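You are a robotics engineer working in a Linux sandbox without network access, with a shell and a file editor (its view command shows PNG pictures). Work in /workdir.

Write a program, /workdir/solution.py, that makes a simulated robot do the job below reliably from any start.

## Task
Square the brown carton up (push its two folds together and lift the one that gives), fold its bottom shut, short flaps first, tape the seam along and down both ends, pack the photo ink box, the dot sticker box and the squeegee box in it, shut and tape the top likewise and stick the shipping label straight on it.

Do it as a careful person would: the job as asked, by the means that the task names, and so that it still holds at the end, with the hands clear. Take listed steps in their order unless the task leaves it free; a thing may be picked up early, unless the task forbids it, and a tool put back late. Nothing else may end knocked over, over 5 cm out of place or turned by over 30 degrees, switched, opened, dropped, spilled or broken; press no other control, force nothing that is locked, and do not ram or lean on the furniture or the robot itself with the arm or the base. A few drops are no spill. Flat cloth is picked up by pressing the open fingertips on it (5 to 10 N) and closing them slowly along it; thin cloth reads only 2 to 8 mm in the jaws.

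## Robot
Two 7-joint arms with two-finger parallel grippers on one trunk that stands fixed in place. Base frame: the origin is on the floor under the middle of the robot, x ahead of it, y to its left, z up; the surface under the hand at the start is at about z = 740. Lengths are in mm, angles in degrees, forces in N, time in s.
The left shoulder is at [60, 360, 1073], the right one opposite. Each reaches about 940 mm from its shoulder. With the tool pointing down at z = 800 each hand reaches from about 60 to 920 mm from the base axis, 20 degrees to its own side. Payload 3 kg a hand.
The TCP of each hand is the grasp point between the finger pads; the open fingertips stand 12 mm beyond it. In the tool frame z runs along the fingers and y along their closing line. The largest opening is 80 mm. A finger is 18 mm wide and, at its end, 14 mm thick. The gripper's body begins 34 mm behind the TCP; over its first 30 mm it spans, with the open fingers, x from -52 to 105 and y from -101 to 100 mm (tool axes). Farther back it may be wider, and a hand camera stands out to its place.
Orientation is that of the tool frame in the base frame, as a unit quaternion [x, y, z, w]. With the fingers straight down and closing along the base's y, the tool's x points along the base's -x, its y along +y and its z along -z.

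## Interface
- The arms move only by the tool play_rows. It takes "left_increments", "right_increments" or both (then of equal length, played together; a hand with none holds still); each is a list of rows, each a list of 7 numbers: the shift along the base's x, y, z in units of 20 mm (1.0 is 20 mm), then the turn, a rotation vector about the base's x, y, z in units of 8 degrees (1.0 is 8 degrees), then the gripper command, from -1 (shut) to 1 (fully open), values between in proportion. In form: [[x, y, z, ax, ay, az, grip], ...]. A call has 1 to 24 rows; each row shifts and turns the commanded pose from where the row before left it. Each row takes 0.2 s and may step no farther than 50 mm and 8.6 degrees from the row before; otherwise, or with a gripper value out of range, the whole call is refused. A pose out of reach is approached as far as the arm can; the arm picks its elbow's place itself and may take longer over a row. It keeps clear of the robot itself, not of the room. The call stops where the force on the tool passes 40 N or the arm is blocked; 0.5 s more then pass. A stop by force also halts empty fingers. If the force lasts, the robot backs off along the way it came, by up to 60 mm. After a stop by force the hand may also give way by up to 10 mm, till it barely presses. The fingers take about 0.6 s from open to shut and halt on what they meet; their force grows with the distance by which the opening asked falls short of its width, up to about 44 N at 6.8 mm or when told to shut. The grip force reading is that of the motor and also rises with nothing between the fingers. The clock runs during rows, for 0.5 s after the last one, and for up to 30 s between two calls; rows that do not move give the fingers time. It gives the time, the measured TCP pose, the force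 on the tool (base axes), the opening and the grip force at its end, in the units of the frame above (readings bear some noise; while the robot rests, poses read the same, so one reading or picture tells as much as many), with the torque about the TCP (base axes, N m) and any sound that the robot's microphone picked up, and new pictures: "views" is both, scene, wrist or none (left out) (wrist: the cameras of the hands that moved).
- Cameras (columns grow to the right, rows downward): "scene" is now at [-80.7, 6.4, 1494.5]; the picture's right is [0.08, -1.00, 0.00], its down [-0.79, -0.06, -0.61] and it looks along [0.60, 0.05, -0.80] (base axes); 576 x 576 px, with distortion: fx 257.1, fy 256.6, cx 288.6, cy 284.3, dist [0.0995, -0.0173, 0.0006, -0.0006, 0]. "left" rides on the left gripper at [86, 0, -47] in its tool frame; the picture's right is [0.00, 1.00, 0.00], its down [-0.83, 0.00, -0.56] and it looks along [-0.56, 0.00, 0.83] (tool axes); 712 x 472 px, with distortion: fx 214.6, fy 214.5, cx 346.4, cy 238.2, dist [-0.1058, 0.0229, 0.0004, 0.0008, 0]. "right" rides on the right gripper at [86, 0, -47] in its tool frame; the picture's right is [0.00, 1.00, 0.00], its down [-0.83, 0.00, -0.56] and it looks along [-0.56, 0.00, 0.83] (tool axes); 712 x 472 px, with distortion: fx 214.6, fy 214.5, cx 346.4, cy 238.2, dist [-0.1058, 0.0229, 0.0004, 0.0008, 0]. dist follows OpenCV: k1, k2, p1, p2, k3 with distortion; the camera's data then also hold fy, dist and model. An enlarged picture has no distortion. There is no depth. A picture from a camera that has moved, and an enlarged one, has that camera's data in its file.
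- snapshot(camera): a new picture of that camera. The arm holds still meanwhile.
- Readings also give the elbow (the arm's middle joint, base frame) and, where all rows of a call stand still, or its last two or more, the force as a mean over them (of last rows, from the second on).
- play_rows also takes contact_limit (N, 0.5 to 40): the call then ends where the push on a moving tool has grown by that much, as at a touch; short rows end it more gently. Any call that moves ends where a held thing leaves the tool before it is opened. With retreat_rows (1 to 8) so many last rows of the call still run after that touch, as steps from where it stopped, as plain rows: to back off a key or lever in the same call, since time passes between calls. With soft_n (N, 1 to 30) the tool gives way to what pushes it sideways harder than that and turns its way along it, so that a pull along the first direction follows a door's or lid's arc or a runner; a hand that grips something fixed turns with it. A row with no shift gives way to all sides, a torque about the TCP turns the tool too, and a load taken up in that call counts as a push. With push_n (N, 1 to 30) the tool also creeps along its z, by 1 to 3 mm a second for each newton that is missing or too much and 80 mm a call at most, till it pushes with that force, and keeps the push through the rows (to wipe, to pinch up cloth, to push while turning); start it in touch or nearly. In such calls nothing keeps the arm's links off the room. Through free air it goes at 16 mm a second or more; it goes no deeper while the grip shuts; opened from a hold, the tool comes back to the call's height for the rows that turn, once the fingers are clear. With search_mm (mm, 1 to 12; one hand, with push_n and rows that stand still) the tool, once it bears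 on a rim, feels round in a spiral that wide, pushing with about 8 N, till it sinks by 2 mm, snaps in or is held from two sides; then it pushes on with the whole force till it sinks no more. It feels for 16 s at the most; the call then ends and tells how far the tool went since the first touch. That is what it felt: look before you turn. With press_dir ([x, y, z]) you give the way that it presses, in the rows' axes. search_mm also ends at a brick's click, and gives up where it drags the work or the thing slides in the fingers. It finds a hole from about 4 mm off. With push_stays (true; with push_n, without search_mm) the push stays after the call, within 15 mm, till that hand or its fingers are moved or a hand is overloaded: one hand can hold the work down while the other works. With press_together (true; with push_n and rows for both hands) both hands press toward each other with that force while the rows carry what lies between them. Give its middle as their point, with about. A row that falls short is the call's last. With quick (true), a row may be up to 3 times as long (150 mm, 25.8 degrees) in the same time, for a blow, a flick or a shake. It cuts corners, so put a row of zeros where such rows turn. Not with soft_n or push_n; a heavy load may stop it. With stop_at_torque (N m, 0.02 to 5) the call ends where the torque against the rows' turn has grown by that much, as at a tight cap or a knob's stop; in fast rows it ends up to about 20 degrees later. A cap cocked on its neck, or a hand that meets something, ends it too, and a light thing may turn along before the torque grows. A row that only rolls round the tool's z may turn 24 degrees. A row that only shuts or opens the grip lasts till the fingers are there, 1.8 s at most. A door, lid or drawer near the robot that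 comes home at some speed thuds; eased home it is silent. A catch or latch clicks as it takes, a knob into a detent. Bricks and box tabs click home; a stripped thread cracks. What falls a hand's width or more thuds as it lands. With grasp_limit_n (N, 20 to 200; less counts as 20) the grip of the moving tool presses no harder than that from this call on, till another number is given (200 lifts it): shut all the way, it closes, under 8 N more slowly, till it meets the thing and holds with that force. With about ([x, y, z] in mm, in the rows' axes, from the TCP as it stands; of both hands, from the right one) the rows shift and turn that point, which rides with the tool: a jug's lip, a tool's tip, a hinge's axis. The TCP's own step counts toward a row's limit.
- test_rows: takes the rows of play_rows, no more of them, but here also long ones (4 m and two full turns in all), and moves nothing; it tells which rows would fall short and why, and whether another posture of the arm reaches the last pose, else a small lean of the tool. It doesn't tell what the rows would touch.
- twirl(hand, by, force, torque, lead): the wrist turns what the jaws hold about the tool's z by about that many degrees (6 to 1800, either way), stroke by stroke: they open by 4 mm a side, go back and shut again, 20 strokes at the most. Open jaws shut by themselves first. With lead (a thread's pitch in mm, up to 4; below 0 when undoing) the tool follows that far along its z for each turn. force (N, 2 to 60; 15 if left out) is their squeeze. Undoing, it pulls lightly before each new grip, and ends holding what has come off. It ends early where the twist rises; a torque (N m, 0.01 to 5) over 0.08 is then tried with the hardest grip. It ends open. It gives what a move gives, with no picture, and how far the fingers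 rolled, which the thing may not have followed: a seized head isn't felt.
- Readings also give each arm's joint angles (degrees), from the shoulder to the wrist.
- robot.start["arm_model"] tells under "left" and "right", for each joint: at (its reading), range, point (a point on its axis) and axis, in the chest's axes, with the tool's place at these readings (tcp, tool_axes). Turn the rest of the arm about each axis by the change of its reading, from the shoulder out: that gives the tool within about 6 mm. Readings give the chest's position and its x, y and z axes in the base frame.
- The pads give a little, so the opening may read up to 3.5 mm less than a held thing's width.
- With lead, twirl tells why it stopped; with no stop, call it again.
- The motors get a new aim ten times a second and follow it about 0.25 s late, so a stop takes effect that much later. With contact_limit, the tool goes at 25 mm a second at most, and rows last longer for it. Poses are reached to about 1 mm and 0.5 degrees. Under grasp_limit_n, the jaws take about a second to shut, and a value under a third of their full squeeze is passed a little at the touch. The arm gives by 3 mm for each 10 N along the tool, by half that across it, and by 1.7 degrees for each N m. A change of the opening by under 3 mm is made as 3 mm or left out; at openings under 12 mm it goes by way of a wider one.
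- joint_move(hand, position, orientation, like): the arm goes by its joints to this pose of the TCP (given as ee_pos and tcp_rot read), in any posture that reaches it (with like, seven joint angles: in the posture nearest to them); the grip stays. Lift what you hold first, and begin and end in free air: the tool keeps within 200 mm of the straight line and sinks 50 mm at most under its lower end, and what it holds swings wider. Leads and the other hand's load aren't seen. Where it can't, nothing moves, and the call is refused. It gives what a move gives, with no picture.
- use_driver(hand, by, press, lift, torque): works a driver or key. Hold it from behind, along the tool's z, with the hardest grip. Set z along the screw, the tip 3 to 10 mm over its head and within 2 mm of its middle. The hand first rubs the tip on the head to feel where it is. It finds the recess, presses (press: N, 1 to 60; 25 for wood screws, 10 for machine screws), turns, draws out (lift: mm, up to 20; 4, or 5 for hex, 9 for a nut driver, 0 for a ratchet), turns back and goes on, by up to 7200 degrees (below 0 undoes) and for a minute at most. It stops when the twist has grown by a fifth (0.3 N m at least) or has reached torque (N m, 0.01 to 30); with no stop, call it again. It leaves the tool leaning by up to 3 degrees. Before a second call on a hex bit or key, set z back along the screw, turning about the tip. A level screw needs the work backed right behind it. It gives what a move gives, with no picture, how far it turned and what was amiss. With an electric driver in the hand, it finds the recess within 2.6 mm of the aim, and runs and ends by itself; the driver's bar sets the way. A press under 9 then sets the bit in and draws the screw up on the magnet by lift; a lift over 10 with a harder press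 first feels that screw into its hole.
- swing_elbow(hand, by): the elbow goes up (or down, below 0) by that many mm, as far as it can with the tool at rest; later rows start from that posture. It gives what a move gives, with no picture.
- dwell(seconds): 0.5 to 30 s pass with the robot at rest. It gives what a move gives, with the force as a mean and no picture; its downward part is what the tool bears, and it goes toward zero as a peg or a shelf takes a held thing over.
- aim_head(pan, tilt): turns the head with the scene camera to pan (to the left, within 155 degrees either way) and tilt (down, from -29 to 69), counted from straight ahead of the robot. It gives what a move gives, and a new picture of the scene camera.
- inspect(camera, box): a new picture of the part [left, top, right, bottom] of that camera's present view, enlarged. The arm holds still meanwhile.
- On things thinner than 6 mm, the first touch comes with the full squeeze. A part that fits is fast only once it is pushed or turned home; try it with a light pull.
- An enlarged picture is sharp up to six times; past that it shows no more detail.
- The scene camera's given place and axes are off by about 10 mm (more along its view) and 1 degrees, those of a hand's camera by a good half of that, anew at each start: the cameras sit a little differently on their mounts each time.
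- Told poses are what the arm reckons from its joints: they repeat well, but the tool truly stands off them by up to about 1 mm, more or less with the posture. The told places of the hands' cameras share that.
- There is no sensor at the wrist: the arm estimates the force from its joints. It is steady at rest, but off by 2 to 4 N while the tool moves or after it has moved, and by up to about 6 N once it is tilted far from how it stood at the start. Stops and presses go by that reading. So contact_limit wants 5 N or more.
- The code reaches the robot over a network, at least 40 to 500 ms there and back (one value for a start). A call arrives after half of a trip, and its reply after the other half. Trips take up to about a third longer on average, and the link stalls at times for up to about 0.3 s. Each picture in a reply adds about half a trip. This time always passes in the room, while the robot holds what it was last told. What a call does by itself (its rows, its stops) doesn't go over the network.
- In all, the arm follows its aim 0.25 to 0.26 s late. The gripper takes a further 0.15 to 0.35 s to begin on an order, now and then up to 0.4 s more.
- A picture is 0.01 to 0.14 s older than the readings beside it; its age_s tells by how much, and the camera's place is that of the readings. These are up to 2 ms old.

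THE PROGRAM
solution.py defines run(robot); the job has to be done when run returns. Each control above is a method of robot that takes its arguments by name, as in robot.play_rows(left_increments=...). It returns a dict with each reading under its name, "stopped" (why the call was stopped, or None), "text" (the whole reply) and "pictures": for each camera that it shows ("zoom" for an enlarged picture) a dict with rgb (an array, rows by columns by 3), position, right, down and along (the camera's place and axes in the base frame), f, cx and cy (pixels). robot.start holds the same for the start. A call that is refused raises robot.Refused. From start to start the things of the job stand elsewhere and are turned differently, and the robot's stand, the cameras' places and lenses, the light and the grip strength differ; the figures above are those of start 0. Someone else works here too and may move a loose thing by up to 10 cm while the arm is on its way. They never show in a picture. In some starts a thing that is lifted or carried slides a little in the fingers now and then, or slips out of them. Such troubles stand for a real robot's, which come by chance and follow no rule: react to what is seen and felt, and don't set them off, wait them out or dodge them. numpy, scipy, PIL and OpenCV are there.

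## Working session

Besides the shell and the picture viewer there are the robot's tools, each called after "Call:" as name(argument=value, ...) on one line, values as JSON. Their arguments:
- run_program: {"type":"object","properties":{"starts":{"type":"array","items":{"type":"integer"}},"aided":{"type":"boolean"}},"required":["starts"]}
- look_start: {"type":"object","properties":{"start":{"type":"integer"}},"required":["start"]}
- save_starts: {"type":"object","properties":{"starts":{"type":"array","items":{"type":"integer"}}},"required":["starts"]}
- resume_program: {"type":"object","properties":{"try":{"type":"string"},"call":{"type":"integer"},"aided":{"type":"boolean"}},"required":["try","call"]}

Start 0 reads:
t: 0.0
left_ee_pos: [630.7, 168.5, 1050.6]
left_tcp_rot: [0.0, 1.0, 0.0, 0.0]
left_wrist_force: [0.0, 0.0, 0.0]
left_torque: [0.0, 0.0, 0.0]
left_grip_width: 80.0
left_grip_force: 0.1
left_joint angles: [11.9, 10.3, 7.0, 108.4, -1.4, 61.3, 19.5]
left_elbow: [192.1, 322.1, 1369.0]
right_ee_pos: [568.6, -286.1, 981.5]
right_tcp_rot: [0.001, 1.0, 0.0, 0.0]
right_wrist_force: [0.0, 0.0, 0.0]
right_torque: [0.0, 0.0, 0.0]
right_grip_width: 80.0
right_grip_force: 0.2
right_joint angles: [4.5, 0.9, 3.7, 131.7, -0.1, 47.4, 8.4]
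right_elbow: [147.0, -348.2, 1388.1]
chest position: [0.1, -0.0, 1073.1]
chest axes: [[1.0, 0.0, 0.0], [0.0, 1.0, 0.0], [0.0, 0.0, 1.0]]
head pan, tilt: [4.4, 52.7]
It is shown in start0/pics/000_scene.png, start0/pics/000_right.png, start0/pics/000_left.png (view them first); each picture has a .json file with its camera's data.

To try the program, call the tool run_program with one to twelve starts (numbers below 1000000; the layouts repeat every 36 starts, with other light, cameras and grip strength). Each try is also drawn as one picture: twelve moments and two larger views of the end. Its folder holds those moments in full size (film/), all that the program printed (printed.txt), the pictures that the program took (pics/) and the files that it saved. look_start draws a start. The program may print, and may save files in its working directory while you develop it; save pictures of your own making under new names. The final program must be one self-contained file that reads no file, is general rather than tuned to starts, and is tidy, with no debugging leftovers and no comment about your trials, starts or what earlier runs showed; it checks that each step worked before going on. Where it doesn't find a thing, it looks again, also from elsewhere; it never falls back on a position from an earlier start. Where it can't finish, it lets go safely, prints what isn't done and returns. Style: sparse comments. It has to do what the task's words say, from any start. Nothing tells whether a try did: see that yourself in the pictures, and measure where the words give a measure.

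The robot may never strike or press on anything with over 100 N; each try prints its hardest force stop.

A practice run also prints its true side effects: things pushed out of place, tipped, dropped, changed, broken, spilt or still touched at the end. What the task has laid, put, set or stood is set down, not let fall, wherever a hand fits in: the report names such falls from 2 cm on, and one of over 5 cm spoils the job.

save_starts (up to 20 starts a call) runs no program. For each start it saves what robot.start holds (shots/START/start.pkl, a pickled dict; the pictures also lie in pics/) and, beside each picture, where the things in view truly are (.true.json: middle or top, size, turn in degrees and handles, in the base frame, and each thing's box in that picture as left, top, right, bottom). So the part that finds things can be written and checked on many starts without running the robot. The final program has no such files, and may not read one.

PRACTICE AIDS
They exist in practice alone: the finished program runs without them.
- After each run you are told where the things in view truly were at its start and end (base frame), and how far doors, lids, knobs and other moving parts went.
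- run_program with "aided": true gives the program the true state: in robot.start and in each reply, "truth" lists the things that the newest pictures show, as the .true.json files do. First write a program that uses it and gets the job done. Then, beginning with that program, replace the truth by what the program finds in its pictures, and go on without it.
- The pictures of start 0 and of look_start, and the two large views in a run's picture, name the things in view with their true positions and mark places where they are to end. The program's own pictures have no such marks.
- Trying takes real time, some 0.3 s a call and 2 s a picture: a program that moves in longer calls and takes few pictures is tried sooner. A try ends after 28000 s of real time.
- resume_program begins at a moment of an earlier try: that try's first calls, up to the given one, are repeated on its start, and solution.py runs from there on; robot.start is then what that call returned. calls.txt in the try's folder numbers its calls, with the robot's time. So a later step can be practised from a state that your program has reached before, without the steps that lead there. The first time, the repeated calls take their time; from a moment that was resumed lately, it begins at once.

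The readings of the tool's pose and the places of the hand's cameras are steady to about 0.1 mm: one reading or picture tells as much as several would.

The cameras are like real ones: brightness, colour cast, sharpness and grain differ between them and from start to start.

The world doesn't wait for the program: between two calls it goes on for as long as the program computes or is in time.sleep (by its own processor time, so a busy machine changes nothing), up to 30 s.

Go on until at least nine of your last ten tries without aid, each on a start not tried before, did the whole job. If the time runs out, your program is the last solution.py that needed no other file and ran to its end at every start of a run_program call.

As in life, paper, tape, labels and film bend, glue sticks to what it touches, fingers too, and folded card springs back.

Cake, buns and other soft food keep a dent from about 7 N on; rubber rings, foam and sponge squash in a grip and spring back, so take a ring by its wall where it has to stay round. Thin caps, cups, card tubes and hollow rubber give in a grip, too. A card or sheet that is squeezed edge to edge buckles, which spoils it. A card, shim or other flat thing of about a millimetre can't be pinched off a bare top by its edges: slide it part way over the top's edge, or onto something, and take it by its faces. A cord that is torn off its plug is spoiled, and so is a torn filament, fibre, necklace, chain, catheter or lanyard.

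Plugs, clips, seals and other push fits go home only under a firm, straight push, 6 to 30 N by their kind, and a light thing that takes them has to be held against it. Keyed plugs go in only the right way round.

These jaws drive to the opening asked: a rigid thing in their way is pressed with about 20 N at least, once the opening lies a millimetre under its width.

```bash
cd /workdir; ls -laR . | head -50; cat start0/pics/*.json; nproc; free -g; python3 -V
```

```text
.:
total 16
drwxr-xr-x  4 agent agent 4096 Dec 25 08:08 .
drwxr-xr-x 22 root  root  4096 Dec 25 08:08 ..
drwxr-xr-x  2 agent agent 4096 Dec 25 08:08 pics
drwxr-xr-x  3 agent agent 4096 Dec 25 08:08 start0

./pics:
total 8
drwxr-xr-x 2 agent agent 4096 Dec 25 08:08 .
drwxr-xr-x 4 agent agent 4096 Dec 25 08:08 ..

./start0:
total 12
drwxr-xr-x 3 agent agent 4096 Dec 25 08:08 .
drwxr-xr-x 4 agent agent 4096 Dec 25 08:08 ..
drwxr-xr-x 2 agent agent 4096 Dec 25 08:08 pics

./start0/pics:
total 1372
drwxr-xr-x 2 agent agent   4096 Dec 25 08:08 .
drwxr-xr-x 3 agent agent   4096 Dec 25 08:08 ..
-rw-r--r-- 1 agent agent    271 Jan  1  1970 000_left.json
-rw-r--r-- 1 agent agent 405938 Jan  1  1970 000_left.png
-rw-r--r-- 1 agent agent    274 Jan  1  1970 000_right.json
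-rw-r--r-- 1 agent agent 511687 Jan  1  1970 000_right.png
-rw-r--r-- 1 agent agent    270 Jan  1  1970 000_scene.json
-rw-r--r-- 1 agent agent 461784 Jan  1  1970 000_scene.png
{"position": [544.7, 169.4, 1098.6], "right": [0.0009, 1.0, -0.0007], "down": [0.8264, -0.0004, 0.563], "along": [0.563, -0.0011, -0.8264], "f": 214.6, "cx": 346.4, "cy": 238.2, "fy": 214.5, "dist": [-0.1058, 0.0229, 0.0004, 0.0008, 0], "model": "radial", "age_s": 0.022}{"position": [482.6, -286.6, 1029.4], "right": [0.0018, 1.0, -0.0005], "down": [0.8269, -0.0012, 0.5623], "along": [0.5623, -0.0014, -0.8269], "f": 214.6, "cx": 346.4, "cy": 238.2, "fy": 214.5, "dist": [-0.1058, 0.0229, 0.0004, 0.0008, 0], "model": "radial", "age_s": 0.055}{"position": [-80.7, 6.4, 1494.5], "right": [0.077, -0.997, 0.0], "down": [-0.793, -0.0613, -0.6061], "along": [0.6043, 0.0467, -0.7954], "f": 257.1, "cx": 288.6, "cy": 284.3, "fy": 256.6, "dist": [0.0995, -0.0173, 0.0006, -0.0006, 0], "model": "radial", "age_s": 0.052}2
               total        used        free      shared  buff/cache   available
Mem:               3           0           3           0           0           3
Swap:              0           0           0
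Python 3.13.15
```

View /workdir/start0/pics/000_scene.png

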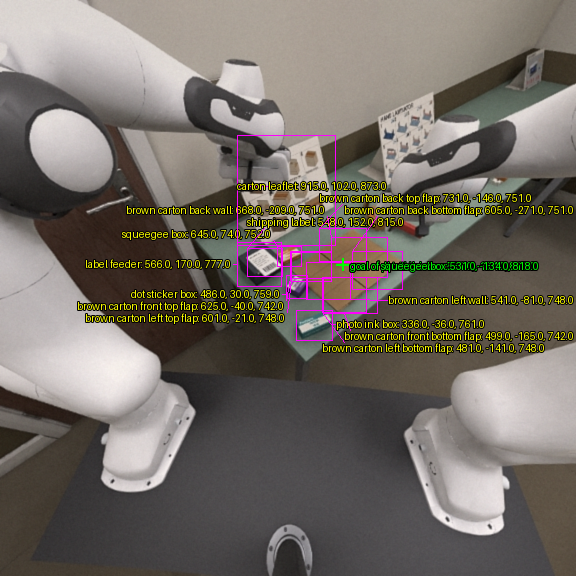

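View /workdir/start0/pics/000_right.png

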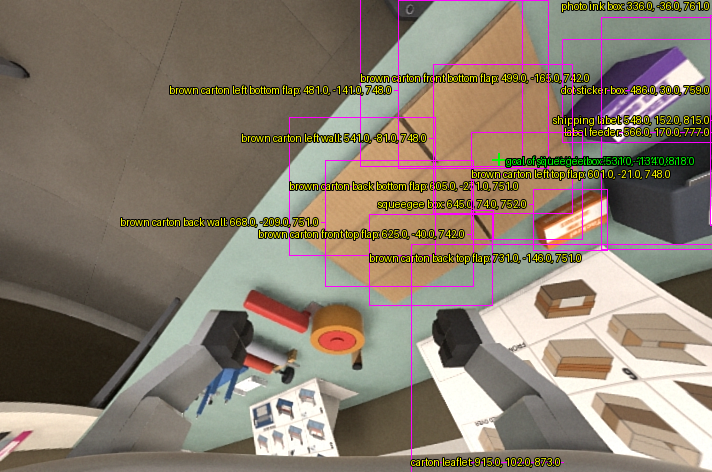

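View /workdir/start0/pics/000_left.png

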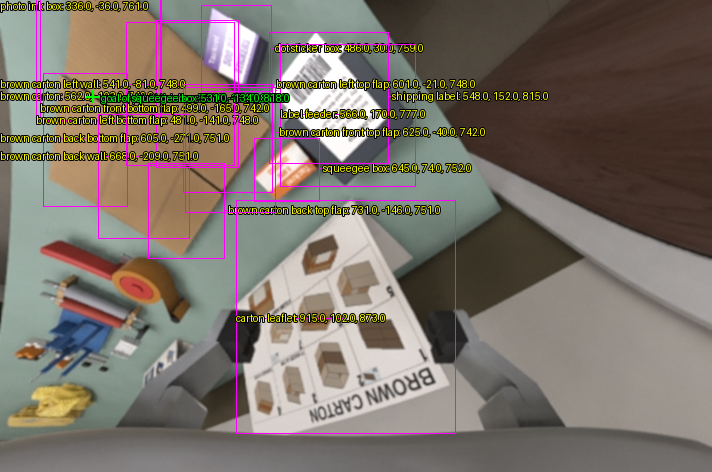

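Call:
save_starts(starts=[0,1,2,3,4,5,6,7,8,9,10,11,12,13,14,15,16,17,18,19])

```text
shots/0: start.pkl, pics/000_scene.true.json, pics/000_right.true.json, pics/000_left.true.json
shots/1: start.pkl, pics/000_scene.true.json, pics/000_right.true.json, pics/000_left.true.json
shots/2: start.pkl, pics/000_scene.true.json, pics/000_right.true.json, pics/000_left.true.json
shots/3: start.pkl, pics/000_scene.true.json, pics/000_right.true.json, pics/000_left.true.json
shots/4: start.pkl, pics/000_scene.true.json, pics/000_right.true.json, pics/000_left.true.json
shots/5: start.pkl, pics/000_scene.true.json, pics/000_right.true.json, pics/000_left.true.json
shots/6: start.pkl, pics/000_scene.true.json, pics/000_right.true.json, pics/000_left.true.json
shots/7: start.pkl, pics/000_scene.true.json, pics/000_right.true.json, pics/000_left.true.json
shots/8: start.pkl, pics/000_scene.true.json, pics/000_right.true.json, pics/000_left.true.json
shots/9: start.pkl, pics/000_scene.true.json, pics/000_right.true.json, pics/000_left.true.json
shots/10: start.pkl, pics/000_scene.true.json, pics/000_right.true.json, pics/000_left.true.json
shots/11: start.pkl, pics/000_scene.true.json, pics/000_right.true.json, pics/000_left.true.json
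shots/12: start.pkl, pics/000_scene.true.json, pics/000_right.true.json, pics/000_left.true.json
shots/13: start.pkl, pics/000_scene.true.json, pics/000_right.true.json, pics/000_left.true.json
shots/14: start.pkl, pics/000_scene.true.json, pics/000_right.true.json, pics/000_left.true.json
shots/15: start.pkl, pics/000_scene.true.json, pics/000_right.true.json, pics/000_left.true.json
shots/16: start.pkl, pics/000_scene.true.json, pics/000_right.true.json, pics/000_left.true.json
shots/17: start.pkl, pics/000_scene.true.json, pics/000_right.true.json, pics/000_left.true.json
shots/18: start.pkl, pics/000_scene.true.json, pics/000_right.true.json, pics/000_left.true.json
shots/19: start.pkl, pics/000_scene.true.json, pics/000_right.true.json, pics/000_left.true.json
```

Call:
look_start(start=1)

```text
t: 0.0
left_ee_pos: [581.8, -6.6, 1053.8]
left_tcp_rot: [0.0, 1.0, 0.0, 0.0]
left_wrist_force: [0.0, 0.0, 0.0]
left_torque: [0.0, 0.0, 0.0]
left_grip_width: 79.9
left_grip_force: 0.1
left_joint angles: [28.8, 16.4, 7.0, 99.4, -2.2, 64.3, 36.5]
left_elbow: [201.9, 269.9, 1353.0]
right_ee_pos: [456.2, -493.3, 989.4]
right_tcp_rot: [0.001, 1.0, 0.001, 0.0]
right_wrist_force: [0.0, 0.0, 0.0]
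right_torque: [0.0, 0.0, 0.0]
right_grip_width: 79.9
right_grip_force: 0.1
right_joint angles: [-20.6, -15.7, 2.0, 148.9, 0.8, 46.8, -19.2]
right_elbow: [54.9, -355.1, 1400.0]
chest position: [-0.0, -0.1, 1072.9]
chest axes: [[1.0, 0.0, 0.0], [0.0, 1.0, 0.0], [0.0, 0.0, 1.0]]
head pan, tilt: [-5.3, 50.6]
pictures: runs/002_start1/pics/000_scene.png, runs/002_start1/pics/000_right.png, runs/002_start1/pics/000_left.png
```

```bash
cd /workdir; ls -R shots/0 runs; cat shots/0/pics/000_scene.true.json; echo; cat shots/0/pics/000_left.true.json; python3 -c "
import pickle
d=pickle.load(open('shots/0/start.pkl','rb'))
for k,v in d.items():
    if k=='pictures':
        for c,p in v.items(): print(c,{a:(b if a!='rgb' else b.shape) for a,b in p.items()})
    else: print(k,v)
"
```

```text
runs:
002_start1

runs/002_start1:
pics

runs/002_start1/pics:
000_left.json
000_left.png
000_right.json
000_right.png
000_scene.json
000_scene.png

shots/0:
pics
start.pkl

shots/0/pics:
000_left.json
000_left.png
000_left.true.json
000_right.json
000_right.png
000_right.true.json
000_scene.json
000_scene.png
000_scene.true.json
{"time_s": 0.0, "things": [{"name": "brown carton", "centre": [562.0, -103.0, 742.0], "size": [210.0, 101.0, 4.0], "yaw": -45.0, "tilt": 0, "foot_top_z": [740.0, 743.0]}, {"name": "photo ink box", "centre": [336.0, -36.0, 761.0], "size": [105.0, 42.0, 42.0], "yaw": -60.0, "tilt": 0, "foot_top_z": [740.0, 782.0], "box": [296, 310, 332, 340]}, {"name": "brown carton inside", "top": [531.0, -134.0, 818.0], "size": [198.0, 138.0], "yaw": -45.0}, {"name": "dot sticker box", "centre": [486.0, 30.0, 759.0], "size": [58.0, 56.0, 38.0], "yaw": 152.0, "tilt": 0, "foot_top_z": [740.0, 778.0], "box": [286, 275, 307, 298]}, {"name": "squeegee box", "centre": [645.0, 74.0, 752.0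], "size": [90.0, 54.0, 24.0], "yaw": -53.0, "tilt": 0, "foot_top_z": [740.0, 764.0], "box": [277, 246, 301, 266]}, {"name": "shipping label", "centre": [548.0, 152.0, 815.0], "size": [76.0, 114.0, 0.0], "yaw": -45.0, "tilt": 0, "foot_top_z": [814.0, 816.0], "box": [247, 248, 282, 276]}, {"name": "brown carton back bottom flap", "centre": [605.0, -271.0, 751.0], "handles": [[608.0, -316.0, 751.0]], "moves": "turns", "axis": [0.71, -0.71, 0.0], "pivot": [632.0, -244.0, 751.0], "now": 0.0, "shut_open": [90.0, 0.0], "box": [352, 251, 402, 289]}, {"name": "brown carton back wall", "centre": [668.0, -209.0, 751.0], "moves": "turns", "axis": [-0.71, -0.71, 0.0], "pivot": [742.0, -283.0, 749.0], "now": 178.0, "shut_open": [90.0, 0.0], "box": [331, 237, 387, 277]}, {"name": "brown carton front bottom flap", "centre": [499.0, -165.0, 742.0], "handles": [[454.0, -162.0, 742.0]], "moves": "turns", "axis": [-0.71, 0.71, 0.0], "pivot": [526.0, -138.0, 742.0], "now": 0.0, "shut_open": [90.0, 0.0], "box": [323, 277, 377, 313]}, {"name": "label feeder", "centre": [566.0, 170.0, 777.0], "size": [120.0, 118.0, 75.0], "yaw": -45.0, "tilt": 0, "foot_top_z": [740.0, 815.0], "box": [237, 242, 281, 286]}, {"name": "brown carton left bottom flap", "centre": [481.0, -141.0, 748.0], "handles": [[477.0, -179.0, 749.0]], "moves": "turns", "axis": [0.71, -0.71, 0.03], "pivot": [508.0, -114.0, 748.0], "now": 0.0, "shut_open": [90.0, 0.0], "box": [322, 277, 366, 312]}, {"name": "brown carton left wall", "centre": [541.0, -81.0, 748.0], "moves": "turns", "axis": [-0.71, -0.71, 0.0], "pivot": [594.0, -134.0, 749.0], "now": 2.0, "shut_open": [90.0, 0.0], "box": [306, 262, 350, 299]}, {"name": "brown carton back top flap", "centre": [731.0, -146.0, 751.0], "handles": [[752.0, -125.0, 751.0]], "moves": "turns",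 "axis": [-0.71, 0.71, 0.0], "pivot": [704.0, -173.0, 751.0], "now": 0.0, "shut_open": [90.0, 0.0], "box": [319, 228, 366, 261]}, {"name": "brown carton front top flap", "centre": [625.0, -40.0, 742.0], "handles": [[646.0, -19.0, 742.0]], "moves": "turns", "axis": [0.71, -0.71, 0.0], "pivot": [598.0, -67.0, 742.0], "now": 0.0, "shut_open": [90.0, 0.0], "box": [290, 251, 331, 278]}, {"name": "brown carton left top flap", "centre": [601.0, -21.0, 748.0], "handles": [[622.0, 0.0, 748.0]], "moves": "turns", "axis": [-0.71, 0.71, -0.03], "pivot": [574.0, -48.0, 748.0], "now": 0.0, "shut_open": [90.0, 0.0], "box": [291, 252, 331, 281]}, {"name": "carton leaflet", "centre": [915.0, 102.0, 873.0], "size": [420.0, 193.0, 265.0], "yaw": -45.0, "tilt": 0, "foot_top_z": [740.0, 1005.0], "box": [237, 135, 335, 245]}]}
{"time_s": 0.0, "things": [{"name": "brown carton", "centre": [562.0, -103.0, 742.0], "size": [210.0, 101.0, 4.0], "yaw": -45.0, "tilt": 0, "foot_top_z": [740.0, 743.0], "box": [156, 20, 238, 167]}, {"name": "photo ink box", "centre": [336.0, -36.0, 761.0], "size": [105.0, 42.0, 42.0], "yaw": -60.0, "tilt": 0, "foot_top_z": [740.0, 782.0], "box": [68, -140, 122, -95]}, {"name": "brown carton inside", "top": [531.0, -134.0, 818.0], "size": [198.0, 138.0], "yaw": -45.0}, {"name": "dot sticker box", "centre": [486.0, 30.0, 759.0], "size": [58.0, 56.0, 38.0], "yaw": 152.0, "tilt": 0, "foot_top_z": [740.0, 778.0], "box": [201, 5, 271, 91]}, {"name": "squeegee box", "centre": [645.0, 74.0, 752.0], "size": [90.0, 54.0, 24.0], "yaw": -53.0, "tilt": 0, "foot_top_z": [740.0, 764.0], "box": [254, 138, 319, 201]}, {"name": "shipping label", "centre": [548.0, 152.0, 815.0], "size": [76.0, 114.0, 0.0], "yaw": -45.0, "tilt": 0, "foot_top_z": [814.0, 816.0], "box": [269, 32, 388, 163]},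 {"name": "brown carton back bottom flap", "centre": [605.0, -271.0, 751.0], "handles": [[608.0, -316.0, 751.0]], "moves": "turns", "axis": [0.71, -0.71, 0.0], "pivot": [632.0, -244.0, 751.0], "now": 0.0, "shut_open": [90.0, 0.0], "box": [43, 73, 127, 206]}, {"name": "brown carton back wall", "centre": [668.0, -209.0, 751.0], "moves": "turns", "axis": [-0.71, -0.71, 0.0], "pivot": [742.0, -283.0, 749.0], "now": 178.0, "shut_open": [90.0, 0.0], "box": [98, 114, 189, 238]}, {"name": "brown carton front bottom flap", "centre": [499.0, -165.0, 742.0], "handles": [[454.0, -162.0, 742.0]], "moves": "turns", "axis": [-0.71, 0.71, 0.0], "pivot": [526.0, -138.0, 742.0], "now": 0.0, "shut_open": [90.0, 0.0], "box": [40, -76, 160, 121]}, {"name": "label feeder", "centre": [566.0, 170.0, 777.0], "size": [120.0, 118.0, 75.0], "yaw": -45.0, "tilt": 0, "foot_top_z": [740.0, 815.0], "box": [280, 44, 415, 186]}, {"name": "brown carton left bottom flap", "centre": [481.0, -141.0, 748.0], "handles": [[477.0, -179.0, 749.0]], "moves": "turns", "axis": [0.71, -0.71, 0.03], "pivot": [508.0, -114.0, 748.0], "now": 0.0, "shut_open": [90.0, 0.0], "box": [36, -75, 161, 121]}, {"name": "brown carton left wall", "centre": [541.0, -81.0, 748.0], "moves": "turns", "axis": [-0.71, -0.71, 0.0], "pivot": [594.0, -134.0, 749.0], "now": 2.0, "shut_open": [90.0, 0.0], "box": [126, 22, 234, 165]}, {"name": "brown carton back top flap", "centre": [731.0, -146.0, 751.0], "handles": [[752.0, -125.0, 751.0]], "moves": "turns", "axis": [-0.71, 0.71, 0.0], "pivot": [704.0, -173.0, 751.0], "now": 0.0, "shut_open": [90.0, 0.0], "box": [148, 163, 224, 258]}, {"name": "brown carton front top flap", "centre": [625.0, -40.0, 742.0], "handles": [[646.0, -19.0, 742.0]], "moves": "turns", "axis": [0.71, -0.71, 0.0], "pivot":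 [598.0, -67.0, 742.0], "now": 0.0, "shut_open": [90.0, 0.0], "box": [185, 87, 275, 212]}, {"name": "brown carton left top flap", "centre": [601.0, -21.0, 748.0], "handles": [[622.0, 0.0, 748.0]], "moves": "turns", "axis": [-0.71, 0.71, -0.03], "pivot": [574.0, -48.0, 748.0], "now": 0.0, "shut_open": [90.0, 0.0], "box": [183, 84, 272, 192]}, {"name": "carton leaflet", "centre": [915.0, 102.0, 873.0], "size": [420.0, 193.0, 265.0], "yaw": -45.0, "tilt": 0, "foot_top_z": [740.0, 1005.0], "box": [236, 200, 455, 433]}]}stopped None
text t: 0.0
left_ee_pos: [630.7, 168.5, 1050.6]
left_tcp_rot: [0.0, 1.0, 0.0, 0.0]
left_wrist_force: [0.0, 0.0, 0.0]
left_torque: [0.0, 0.0, 0.0]
left_grip_width: 80.0
left_grip_force: 0.1
left_joint angles: [11.9, 10.3, 7.0, 108.4, -1.4, 61.3, 19.5]
left_elbow: [192.1, 322.1, 1369.0]
right_ee_pos: [568.6, -286.1, 981.5]
right_tcp_rot: [0.001, 1.0, 0.0, 0.0]
right_wrist_force: [0.0, 0.0, 0.0]
right_torque: [0.0, 0.0, 0.0]
right_grip_width: 80.0
right_grip_force: 0.2
right_joint angles: [4.5, 0.9, 3.7, 131.7, -0.1, 47.4, 8.4]
right_elbow: [147.0, -348.2, 1388.1]
chest position: [0.1, -0.0, 1073.1]
chest axes: [[1.0, 0.0, 0.0], [0.0, 1.0, 0.0], [0.0, 0.0, 1.0]]
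head pan, tilt: [4.4, 52.7]
t 0.0
left_ee_pos [630.7, 168.5, 1050.6]
left_tcp_rot [0.0, 1.0, 0.0, 0.0]
left_wrist_force [0.0, 0.0, 0.0]
left_torque [0.0, 0.0, 0.0]
left_grip_width 80.0
left_grip_force 0.1
left_joint angles [11.9, 10.3, 7.0, 108.4, -1.4, 61.3, 19.5]
left_elbow [192.1, 322.1, 1369.0]
right_ee_pos [568.6, -286.1, 981.5]
right_tcp_rot [0.001, 1.0, 0.0, 0.0]
right_wrist_force [0.0, 0.0, 0.0]
right_torque [0.0, 0.0, 0.0]
right_grip_width 80.0
right_grip_force 0.2
right_joint angles [4.5, 0.9, 3.7, 131.7, -0.1, 47.4, 8.4]
right_elbow [147.0, -348.2, 1388.1]
chest position [0.1, -0.0, 1073.1]
chest axes [[1.0, 0.0, 0.0], [0.0, 1.0, 0.0], [0.0, 0.0, 1.0]]
head pan, tilt [4.4, 52.7]
scene {'position': array([ -80.7,    6.4, 1494.5]), 'right': array([ 0.077, -0.997,  0.   ]), 'down': array([-0.793 , -0.0613, -0.6061]), 'along': array([ 0.6043,  0.0467, -0.7954]), 'f': 257.1, 'cx': 288.6, 'cy': 284.3, 'fy': 256.6, 'dist': array([ 0.0995, -0.0173,  0.0006, -0.0006,  0.    ]), 'model': 'radial', 'age_s': 0.052, 'rgb': (576, 576, 3)}
right {'position': array([ 482.6, -286.6, 1029.4]), 'right': array([ 1.8e-03,  1.0e+00, -5.0e-04]), 'down': array([ 0.8269, -0.0012,  0.5623]), 'along': array([ 0.5623, -0.0014, -0.8269]), 'f': 214.6, 'cx': 346.4, 'cy': 238.2, 'fy': 214.5, 'dist': array([-0.1058,  0.0229,  0.0004,  0.0008,  0.    ]), 'model': 'radial', 'age_s': 0.055, 'rgb': (472, 712, 3)}
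left {'position': array([ 544.7,  169.4, 1098.6]), 'right': array([ 9.e-04,  1.e+00, -7.e-04]), 'down': array([ 8.264e-01, -4.000e-04,  5.630e-01]), 'along': array([ 0.563 , -0.0011, -0.8264]), 'f': 214.6, 'cx': 346.4, 'cy': 238.2, 'fy': 214.5, 'dist': array([-0.1058,  0.0229,  0.0004,  0.0008,  0.    ]), 'model': 'radial', 'age_s': 0.022, 'rgb': (472, 712, 3)}
arm_model {'left': {'at': [11.94, 10.3, 6.99, 108.43, -1.42, 61.34, 19.5], 'range': [[-164.0, 164.0], [-99.0, 99.0], [-164.0, 164.0], [6.0, 174.0], [-164.0, 164.0], [-33.0, 179.0], [-209.0, 119.0]], 'point': [[60.0, 360.0, 0.0], [60.0, 360.0, 0.0], [115.3, 348.3, 310.9], [192.0, 321.8, 296.3], [547.6, 198.0, 184.6], [547.6, 198.0, 184.6], [630.6, 168.7, 77.7]], 'axis': [[0.0, 0.0, -1.0], [0.207, 0.9783, 0.0], [-0.1748, 0.037, -0.9839], [0.3225, 0.9463, -0.0217], [-0.8273, 0.293, 0.4793], [0.3338, 0.9427, -0.0001], [-0.0004, 0.0002, 1.0]], 'slides': [False, False, False, False, False, False, False], 'tcp': [630.7, 168.6, -22.3], 'tool_axes': [[-1.0, 0.0, -0.0004], [0.0, 1.0, -0.0002], [0.0004, -0.0002, -1.0]]}, 'right': {'at': [4.53, 0.91, 3.74, 131.7, -0.06, 47.41, 8.37], 'range': [[-164.0, 164.0], [-99.0, 99.0], [-164.0, 164.0], [6.0, 174.0], [-164.0, 164.0], [-33.0, 179.0], [-209.0, 119.0]], 'point': [[60.0, -360.0, 0.0], [60.0, -360.0, 0.0], [65.0, -359.6, 316.0], [146.6, -347.7, 314.7], [481.6, -298.9, 115.4], [481.6, -298.9, 115.4], [568.6, -286.1, 8.4]], 'axis': [[0.0, 0.0, 1.0], [-0.0789, 0.9969, 0.0], [0.0158, 0.0013, 0.9999], [-0.1438, 0.9896, 0.001], [0.7283, 0.1065, -0.677], [-0.1445, 0.9895, 0.0003], [-0.0003, 0.0002, -1.0]], 'slides': [False, False, False, False, False, False, False], 'tcp': [568.6, -286.1, -91.6], 'tool_axes': [[-1.0, 0.0011, 0.0003], [0.0011, 1.0, 0.0002], [-0.0003, 0.0002, -1.0]]}}
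```

View /workdir/shots/0/pics/000_scene.png

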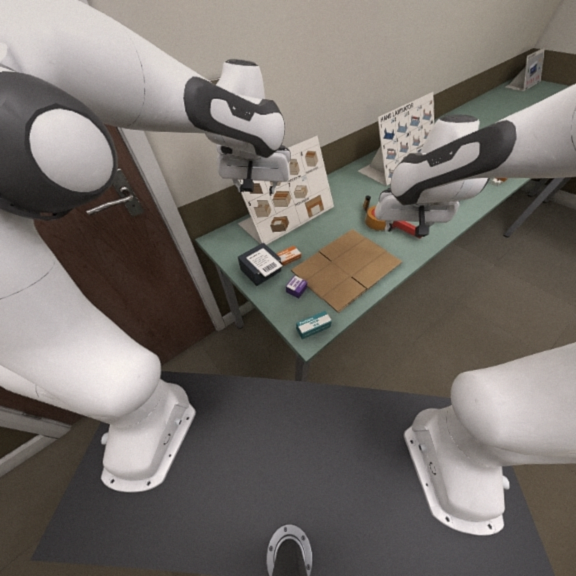

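View /workdir/runs/002_start1/pics/000_scene.png

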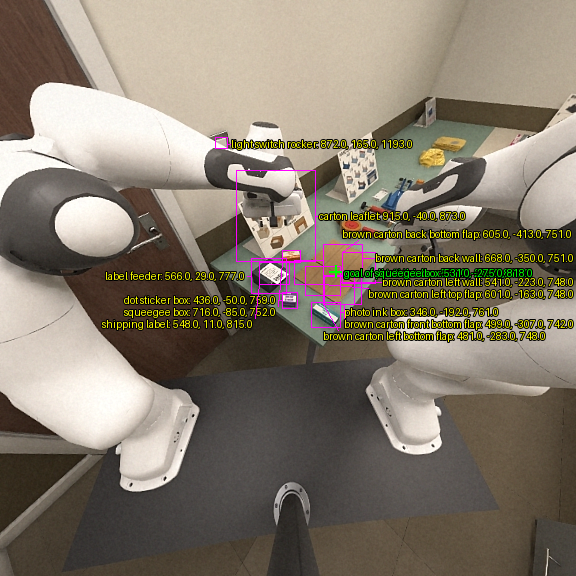

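Call:
save_starts(starts=[20,21,22,23,24,25,26,27,28,29,30,31,32,33,34,35,36,37,72,73])

```text
shots/20: start.pkl, pics/000_scene.true.json, pics/000_right.true.json, pics/000_left.true.json
shots/21: start.pkl, pics/000_scene.true.json, pics/000_right.true.json, pics/000_left.true.json
shots/22: start.pkl, pics/000_scene.true.json, pics/000_right.true.json, pics/000_left.true.json
shots/23: start.pkl, pics/000_scene.true.json, pics/000_right.true.json, pics/000_left.true.json
shots/24: start.pkl, pics/000_scene.true.json, pics/000_right.true.json, pics/000_left.true.json
shots/25: start.pkl, pics/000_scene.true.json, pics/000_right.true.json, pics/000_left.true.json
shots/26: start.pkl, pics/000_scene.true.json, pics/000_right.true.json, pics/000_left.true.json
shots/27: start.pkl, pics/000_scene.true.json, pics/000_right.true.json, pics/000_left.true.json
shots/28: start.pkl, pics/000_scene.true.json, pics/000_right.true.json, pics/000_left.true.json
shots/29: start.pkl, pics/000_scene.true.json, pics/000_right.true.json, pics/000_left.true.json
shots/30: start.pkl, pics/000_scene.true.json, pics/000_right.true.json, pics/000_left.true.json
shots/31: start.pkl, pics/000_scene.true.json, pics/000_right.true.json, pics/000_left.true.json
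shots/32: start.pkl, pics/000_scene.true.json, pics/000_right.true.json, pics/000_left.true.json
shots/33: start.pkl, pics/000_scene.true.json, pics/000_right.true.json, pics/000_left.true.json
shots/34: start.pkl, pics/000_scene.true.json, pics/000_right.true.json, pics/000_left.true.json
shots/35: start.pkl, pics/000_scene.true.json, pics/000_right.true.json, pics/000_left.true.json
shots/36: start.pkl, pics/000_scene.true.json, pics/000_right.true.json, pics/000_left.true.json
shots/37: start.pkl, pics/000_scene.true.json, pics/000_right.true.json, pics/000_left.true.json
shots/72: start.pkl, pics/000_scene.true.json, pics/000_right.true.json, pics/000_left.true.json
shots/73: start.pkl, pics/000_scene.true.json, pics/000_right.true.json, pics/000_left.true.json
```

```bash
cd /workdir; cat > tab.py <<'E'
import json,glob,pickle,os
for s in sorted(int(x) for x in os.listdir('shots')):
    T={}
    for c in ['scene','left','right']:
        for t in json.load(open(f'shots/{s}/pics/000_{c}.true.json'))['things']: T[t['name']]=t
    d=pickle.load(open(f'shots/{s}/start.pkl','rb'))
    def f(n):
        t=T.get(n)
        if not t: return '-'
        return '%4d %4d y%4d'%(t['centre'][0],t['centre'][1],t['yaw'])
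    print(s, ' | '.join(f(n) for n in ['brown carton','label feeder','photo ink box','dot sticker box','squeegee box','carton leaflet']), T['brown carton']['size'],T['brown carton']['foot_top_z'], [n for n in T if 'carton' not in n and 'box' not in n and 'label' not in n])
E
python3 tab.py
```

```text
0  562 -103 y -45 |  566  170 y -45 |  336  -36 y -60 |  486   30 y 152 |  645   74 y -53 |  915  102 y -45 [210.0, 101.0, 4.0] [740.0, 743.0] []
1  562 -244 y -45 |  566   29 y -45 |  346 -192 y-134 |  436  -50 y-100 |  716  -85 y  94 |  915  -40 y -45 [210.0, 101.0, 4.0] [740.0, 743.0] ['light switch rocker']
2  534 -262 y -37 |  565   12 y -26 |  348 -157 y -78 |  427  -90 y-114 |  703  -93 y -72 |  908  -17 y -46 [210.0, 101.0, 4.0] [740.0, 743.0] []
3  618  -17 y -68 |  604  304 y -30 |  508  138 y-166 |  474  251 y-147 |  850   36 y-173 | - [210.0, 101.0, 4.0] [740.0, 743.0] ['door lever']
4  587 -132 y -54 |  602  135 y -45 |  363  -42 y -38 |  506   60 y  25 |  764   16 y 126 |  950   66 y -45 [210.0, 101.0, 4.0] [740.0, 744.0] ['light switch rocker']
5  563  -90 y -42 |  583  136 y -36 |  356  -49 y  55 |  460   61 y -20 |  743  -20 y -47 |  908   34 y -41 [210.0, 101.0, 4.0] [740.0, 743.0] []
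6  604  -95 y -44 |  671  217 y -60 |  432   16 y  93 |  552  124 y 172 |  866   18 y-105 | - [210.0, 101.0, 4.0] [740.0, 744.0] ['door lever']
7  483 -106 y -40 |  561  158 y -43 |  365   -7 y-144 |  433   83 y-111 |  760    4 y -94 |  878  145 y -46 [210.0, 101.0, 4.0] [740.0, 743.0] ['red tape gun']
8  580 -214 y -42 |  551   81 y -38 |  360 -126 y-172 |  400   -9 y  21 |  706  -51 y 166 | - [210.0, 101.0, 4.0] [740.0, 743.0] []
9  657 -140 y -48 |  663  137 y -41 |  499  -35 y -75 |  592   29 y  93 |  781   81 y  50 | - [210.0, 101.0, 4.0] [740.0, 743.0] ['light switch rocker']
10  589  -86 y -34 |  642  243 y -39 |  396    7 y  -3 |  491   92 y-148 |  697   97 y-144 |  950  137 y -45 [210.0, 101.0, 4.0] [740.0, 743.0] ['light switch rocker']
11  556 -262 y -35 |  566   28 y -54 |  376 -172 y 101 |  457  -87 y  86 |  833 -196 y 113 |  910   35 y -42 [210.0, 101.0, 4.0] [740.0, 743.0] ['light switch rocker']
12  642 -204 y -61 |  631   74 y -53 |  452 -116 y  68 |  507   -3 y -69 |  777  -19 y -43 |  965   49 y -47 [210.0, 101.0, 4.0] [740.0, 744.0] ['light switch rocker']
13  574 -197 y -32 |  570  115 y -32 |  353  -72 y -25 |  478   19 y  85 |  673   -3 y-132 | - [210.0, 101.0, 4.0] [740.0, 743.0] ['light switch rocker']
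14  648 -103 y -63 |  639  212 y -50 |  462   -1 y -90 |  573   70 y -59 |  880  -22 y -61 | - [210.0, 101.0, 4.0] [740.0, 743.0] ['red tape gun']
15  549 -109 y -39 |  603  207 y -45 |  365  -23 y 148 |  438   81 y -99 |  769   -6 y   4 | - [210.0, 101.0, 4.0] [740.0, 743.0] ['red tape gun']
16  550 -135 y -32 |  526  136 y -65 |  315   33 y  53 |  417   12 y 106 |  743  -14 y  22 |  858  117 y -43 [210.0, 101.0, 4.0] [740.0, 743.0] []
17  565 -118 y -66 |  562  156 y -45 |  369  -17 y  94 |  497   52 y 131 |  764  -43 y   0 |  884  136 y -45 [210.0, 101.0, 4.0] [740.0, 743.0] []
18  605  -71 y -62 |  627  241 y -40 |  395   13 y 122 |  477   98 y-124 |  806  -17 y-115 | - [210.0, 101.0, 4.0] [740.0, 743.0] ['light switch rocker']
19  596 -118 y -35 |  572  164 y -46 |  474   72 y  33 |  357   20 y 110 |  751   55 y 123 |  893  172 y -46 [210.0, 101.0, 4.0] [740.0, 743.0] []
20  622 -246 y -43 |  637   65 y -39 |  447 -147 y 131 |  570  -47 y 140 |  825  -72 y-166 | - [210.0, 101.0, 4.0] [740.0, 743.0] []
21  612 -200 y -19 |  587   69 y -53 |  406  -89 y -36 |  471  -14 y -93 |  762   15 y -37 | - [210.0, 101.0, 4.0] [740.0, 743.0] []
22  577 -193 y -13 |  534   72 y -49 |  391  -97 y 136 |  446  -31 y -55 |  671    3 y -31 |  924   13 y -41 [210.0, 101.0, 4.0] [740.0, 743.0] ['light switch rocker']
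23  656 -191 y -48 |  661   70 y -78 |  433  -88 y -64 |  549  -51 y -82 |  851  -87 y -89 |  982   44 y -45 [210.0, 101.0, 4.0] [740.0, 743.0] ['light switch rocker']
24  627 -188 y -21 |  732  111 y -43 |  432  -26 y  31 |  569   20 y  69 |  808  -34 y 112 | - [210.0, 101.0, 4.0] [740.0, 743.0] []
25  601 -195 y -21 |  627  120 y -57 |  435  -88 y-175 |  497   -7 y-141 |  783  -46 y 122 | - [210.0, 101.0, 4.0] [740.0, 743.0] ['door lever']
26  575 -238 y -39 |  619   53 y -15 |  389 -152 y -53 |  455  -40 y-112 |  726  -73 y-102 | - [210.0, 101.0, 4.0] [740.0, 743.0] []
27  603 -143 y -48 |  619  164 y -49 |  435  -25 y 118 |  511   52 y -71 |  744   18 y  84 | - [210.0, 101.0, 4.0] [740.0, 743.0] ['door lever', 'light switch rocker']
28  651 -181 y -34 |  646   88 y -28 |  415 -105 y -53 |  540    5 y  28 |  768   -9 y  27 | - [210.0, 101.0, 4.0] [740.0, 743.0] ['door lever']
29  642 -120 y -51 |  562  117 y -43 |  415  -67 y -93 |  514  -15 y-129 |  713   69 y  84 | - [210.0, 101.0, 4.0] [740.0, 743.0] ['door lever', 'light switch rocker']
30  598 -209 y -45 |  602   64 y -45 |  434 -140 y -49 |  474   40 y  60 |  771  -83 y 123 |  950   -4 y -45 [210.0, 101.0, 4.0] [740.0, 743.0] ['light switch rocker', 'door lever']
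31  639 -196 y -53 |  642  111 y -52 |  411  -91 y-116 |  568    0 y   3 |  860  -94 y  19 | - [210.0, 101.0, 4.0] [740.0, 743.0] ['light switch rocker', 'door lever']
32  629 -244 y -63 |  643   49 y -38 |  434  -94 y -57 |  543  -47 y -68 |  811 -106 y-145 |  929   27 y -43 [210.0, 101.0, 4.0] [740.0, 744.0] ['light switch rocker']Traceback (most recent call last):
  File "/workdir/tab.py", line 11, in <module>
    print(s, ' | '.join(f(n) for n in ['brown carton','label feeder','photo ink box','dot sticker box','squeegee box','carton leaflet']), T['brown carton']['size'],T['brown carton']['foot_top_z'], [n for n in T if 'carton' not in n and 'box' not in n and 'label' not in n])
                                                                                                                                          ~^^^^^^^^^^^^^^^^
KeyError: 'brown carton'
```

```bash
cd /workdir; sed -i "s/T\['brown carton'\]\['size'\],T\['brown carton'\]\['foot_top_z'\], /f('red tape gun'), /" tab.py; python3 tab.py | tail -9; python3 - <<'E'
import json
for s in [7,14,15]:
    T={}
    for c in ['scene','left','right']:
        for t in json.load(open(f'/workdir/shots/{s}/pics/000_{c}.true.json'))['things']: T[t['name']]=t
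    print(T['red tape gun'])
import os
names=set()
sz={}
for s in os.listdir('/workdir/shots'):
    for c in ['scene','left','right']:
        for t in json.load(open(f'/workdir/shots/{s}/pics/000_{c}.true.json'))['things']:
            names.add(t['name']); sz.setdefault(t['name'],set()).add(str(t.get('size')))
for k,v in sz.items(): print(k,v)
E
python3 - <<'E'
from PIL import Image
W=Image.new('RGB',(6*330,4*300))
for i,s in enumerate(range(24)):
    im=Image.open(f'/workdir/shots/{s}/pics/000_scene.png').crop((200,130,475,380)).resize((330,300),Image.LANCZOS)
    W.paste(im,((i%6)*330,(i//6)*300))
W.save('/workdir/pics/m.png')
E
```

```text
31  639 -196 y -53 |  642  111 y -52 |  411  -91 y-116 |  568    0 y   3 |  860  -94 y  19 | - - ['light switch rocker', 'door lever']
32  629 -244 y -63 |  643   49 y -38 |  434  -94 y -57 |  543  -47 y -68 |  811 -106 y-145 |  929   27 y -43 - ['light switch rocker']
33 - |  602   64 y -45 |  363  -91 y-132 |  496 -101 y 130 |  798 -127 y -40 | - - []
34  616 -167 y -65 |  677   70 y -42 |  431  -51 y-148 |  540    7 y 127 |  816  -87 y  84 | - - ['door lever', 'light switch rocker']
35  577  -63 y -22 |  563  287 y -45 |  331   43 y -90 |  476  154 y  85 |  658  134 y -54 | -  874 -268 y  50 ['red tape gun']
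36  562 -103 y -45 |  566  170 y -45 |  336  -36 y -60 |  486   30 y 152 |  645   74 y -53 |  915  102 y -45 - ['light switch rocker']
37  562 -244 y -45 |  566   29 y -45 |  346 -192 y-134 |  436  -50 y-100 |  716  -85 y  94 | - - []
72  562 -103 y -45 |  566  170 y -45 |  336  -36 y -60 |  486   30 y 152 |  645   74 y -53 |  915  102 y -45 - ['light switch rocker']
73  562 -244 y -45 |  566   29 y -45 |  346 -192 y-134 |  436  -50 y-100 |  716  -85 y  94 | - - ['light switch rocker']
{'name': 'red tape gun', 'centre': [874.0, -339.0, 769.0], 'size': [307.0, 125.0, 58.0], 'yaw': 50.0, 'tilt': 0, 'foot_top_z': [740.0, 798.0], 'handles': [[827.0, -422.0, 769.0]], 'box': [260, 239, 369, 322]}
{'name': 'red tape gun', 'centre': [945.0, -339.0, 769.0], 'size': [307.0, 125.0, 58.0], 'yaw': 50.0, 'tilt': 0, 'foot_top_z': [740.0, 798.0], 'handles': [[898.0, -422.0, 769.0]], 'box': [288, 285, 393, 358]}
{'name': 'red tape gun', 'centre': [874.0, -339.0, 769.0], 'size': [307.0, 125.0, 58.0], 'yaw': 50.0, 'tilt': 0, 'foot_top_z': [740.0, 798.0], 'handles': [[827.0, -422.0, 769.0]], 'box': [273, 272, 391, 357]}
brown carton {'[210.0, 101.0, 4.0]'}
photo ink box {'[105.0, 42.0, 42.0]'}
brown carton inside {'[198.0, 138.0]'}
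dot sticker box {'[58.0, 56.0, 38.0]'}
squeegee box {'[90.0, 54.0, 24.0]'}
shipping label {'[76.0, 114.0, 0.0]'}
brown carton back bottom flap {'None'}
brown carton back wall {'None'}
label feeder {'[120.0, 118.0, 75.0]'}
brown carton front bottom flap {'None'}
brown carton left bottom flap {'None'}
brown carton back top flap {'None'}
brown carton left wall {'None'}
brown carton front top flap {'None'}
brown carton left top flap {'None'}
door lever {'None'}
light switch rocker {'None'}
carton leaflet {'[420.0, 193.0, 265.0]'}
red tape gun {'[307.0, 125.0, 58.0]'}
```

View /workdir/pics/m.png

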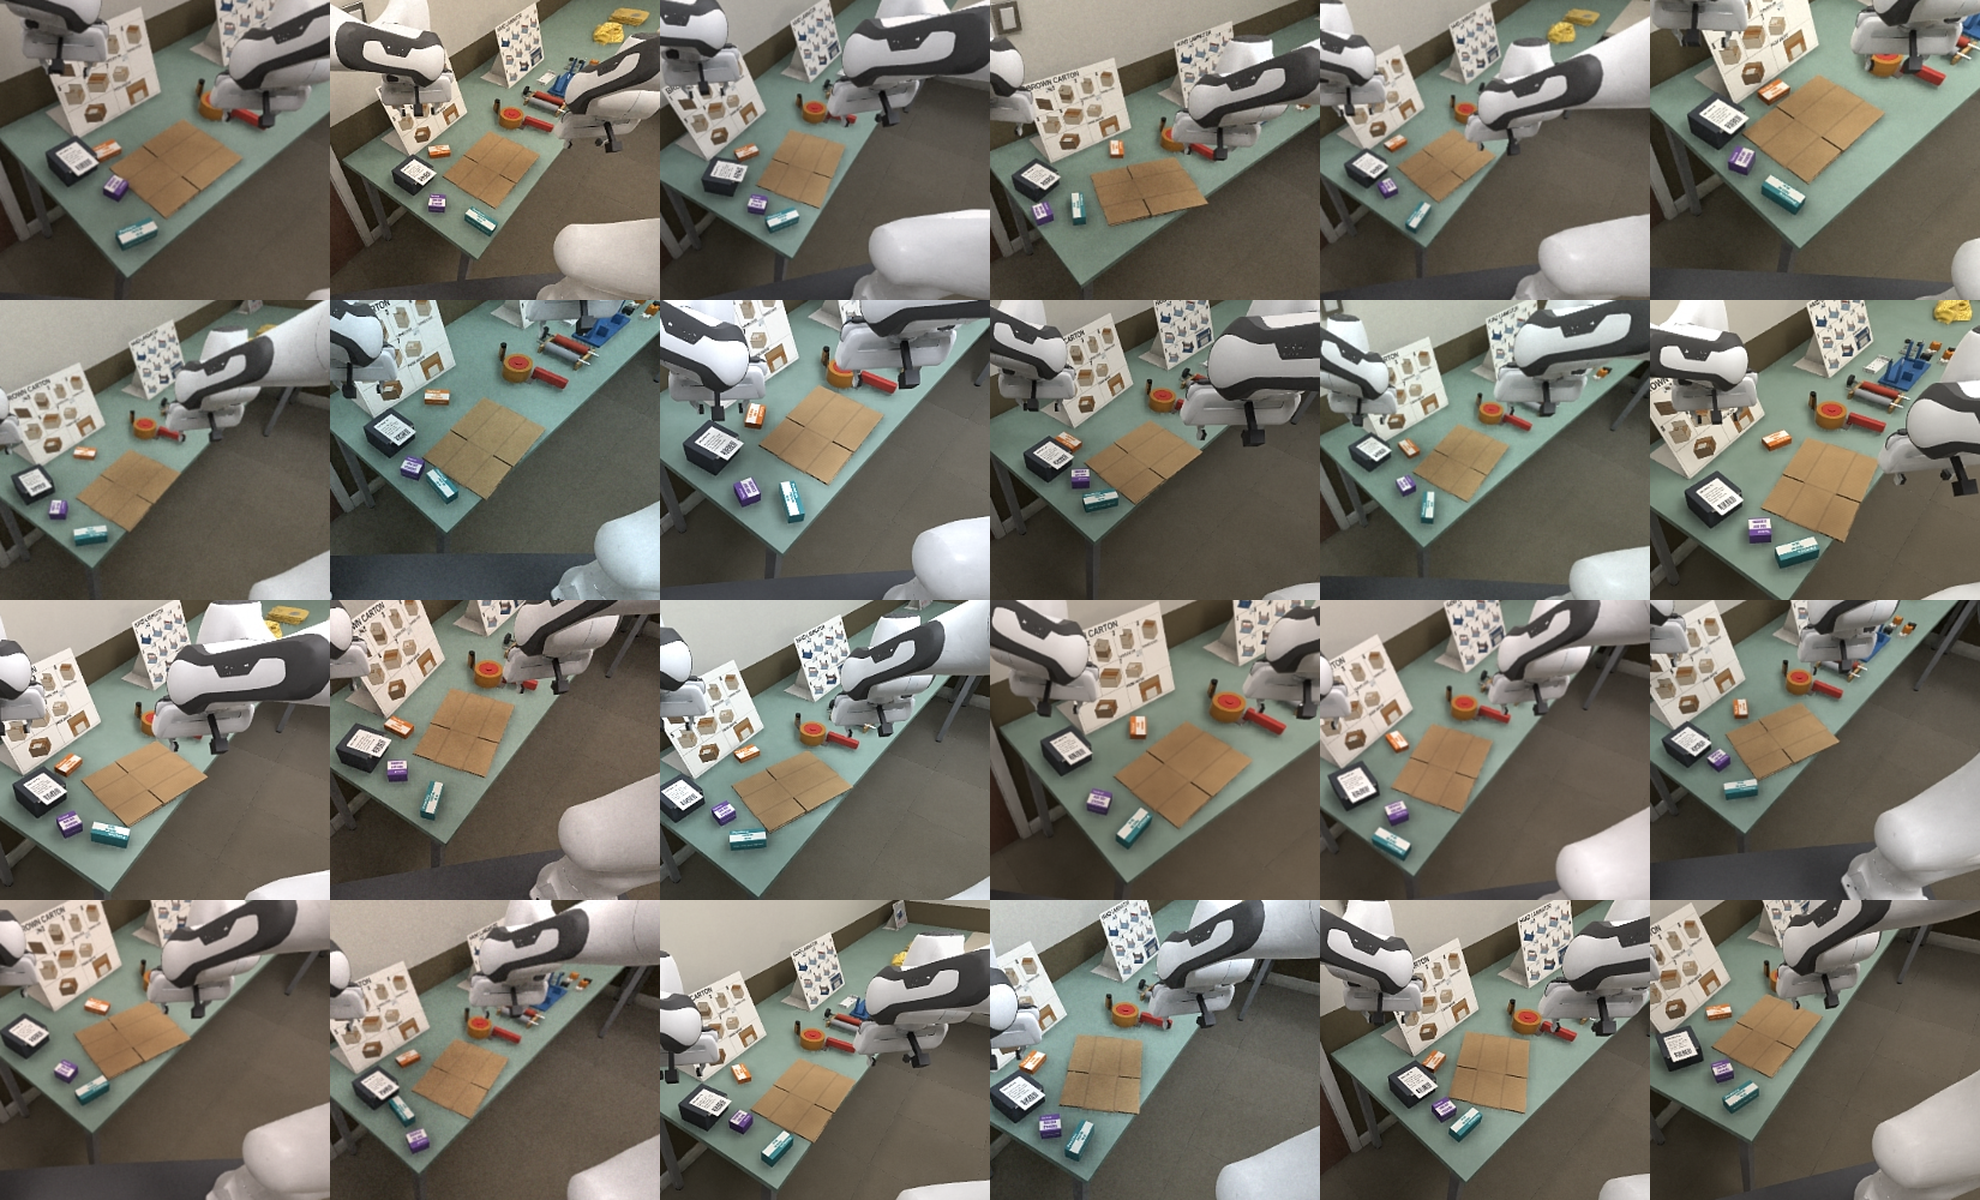

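```bash
cd /workdir; cat > solution.py <<'E'
import numpy as np, cv2, json
from scipy.spatial.transform import Rotation as Rot
def save(p,name):
    cv2.imwrite(name+'.png',p['rgb'][:,:,::-1])
def run(robot):
    print([x for x in dir(robot) if not x.startswith('_')])
    print(json.dumps(robot.start['truth'])[:1500])
    r=robot.play_rows(left_increments=[[-1,1,0.5,0,0,0,1]]*10,right_increments=[[-1,-1,0.5,0,0,0,1]]*10,views='scene')
    print(r['text'])
    print(r.keys())
    robot.inspect(camera='scene',box=[230,130,345,245])
    robot.inspect(camera='scene',box=[345,180,435,270])
    robot.inspect(camera='scene',box=[225,225,305,305])
    robot.inspect(camera='scene',box=[285,215,410,340])
    r=robot.inspect(camera='scene',box=[200,100,500,400])
    print(r['text'], r['pictures']['zoom']['rgb'].shape)
E
```

```text
(no output)
```

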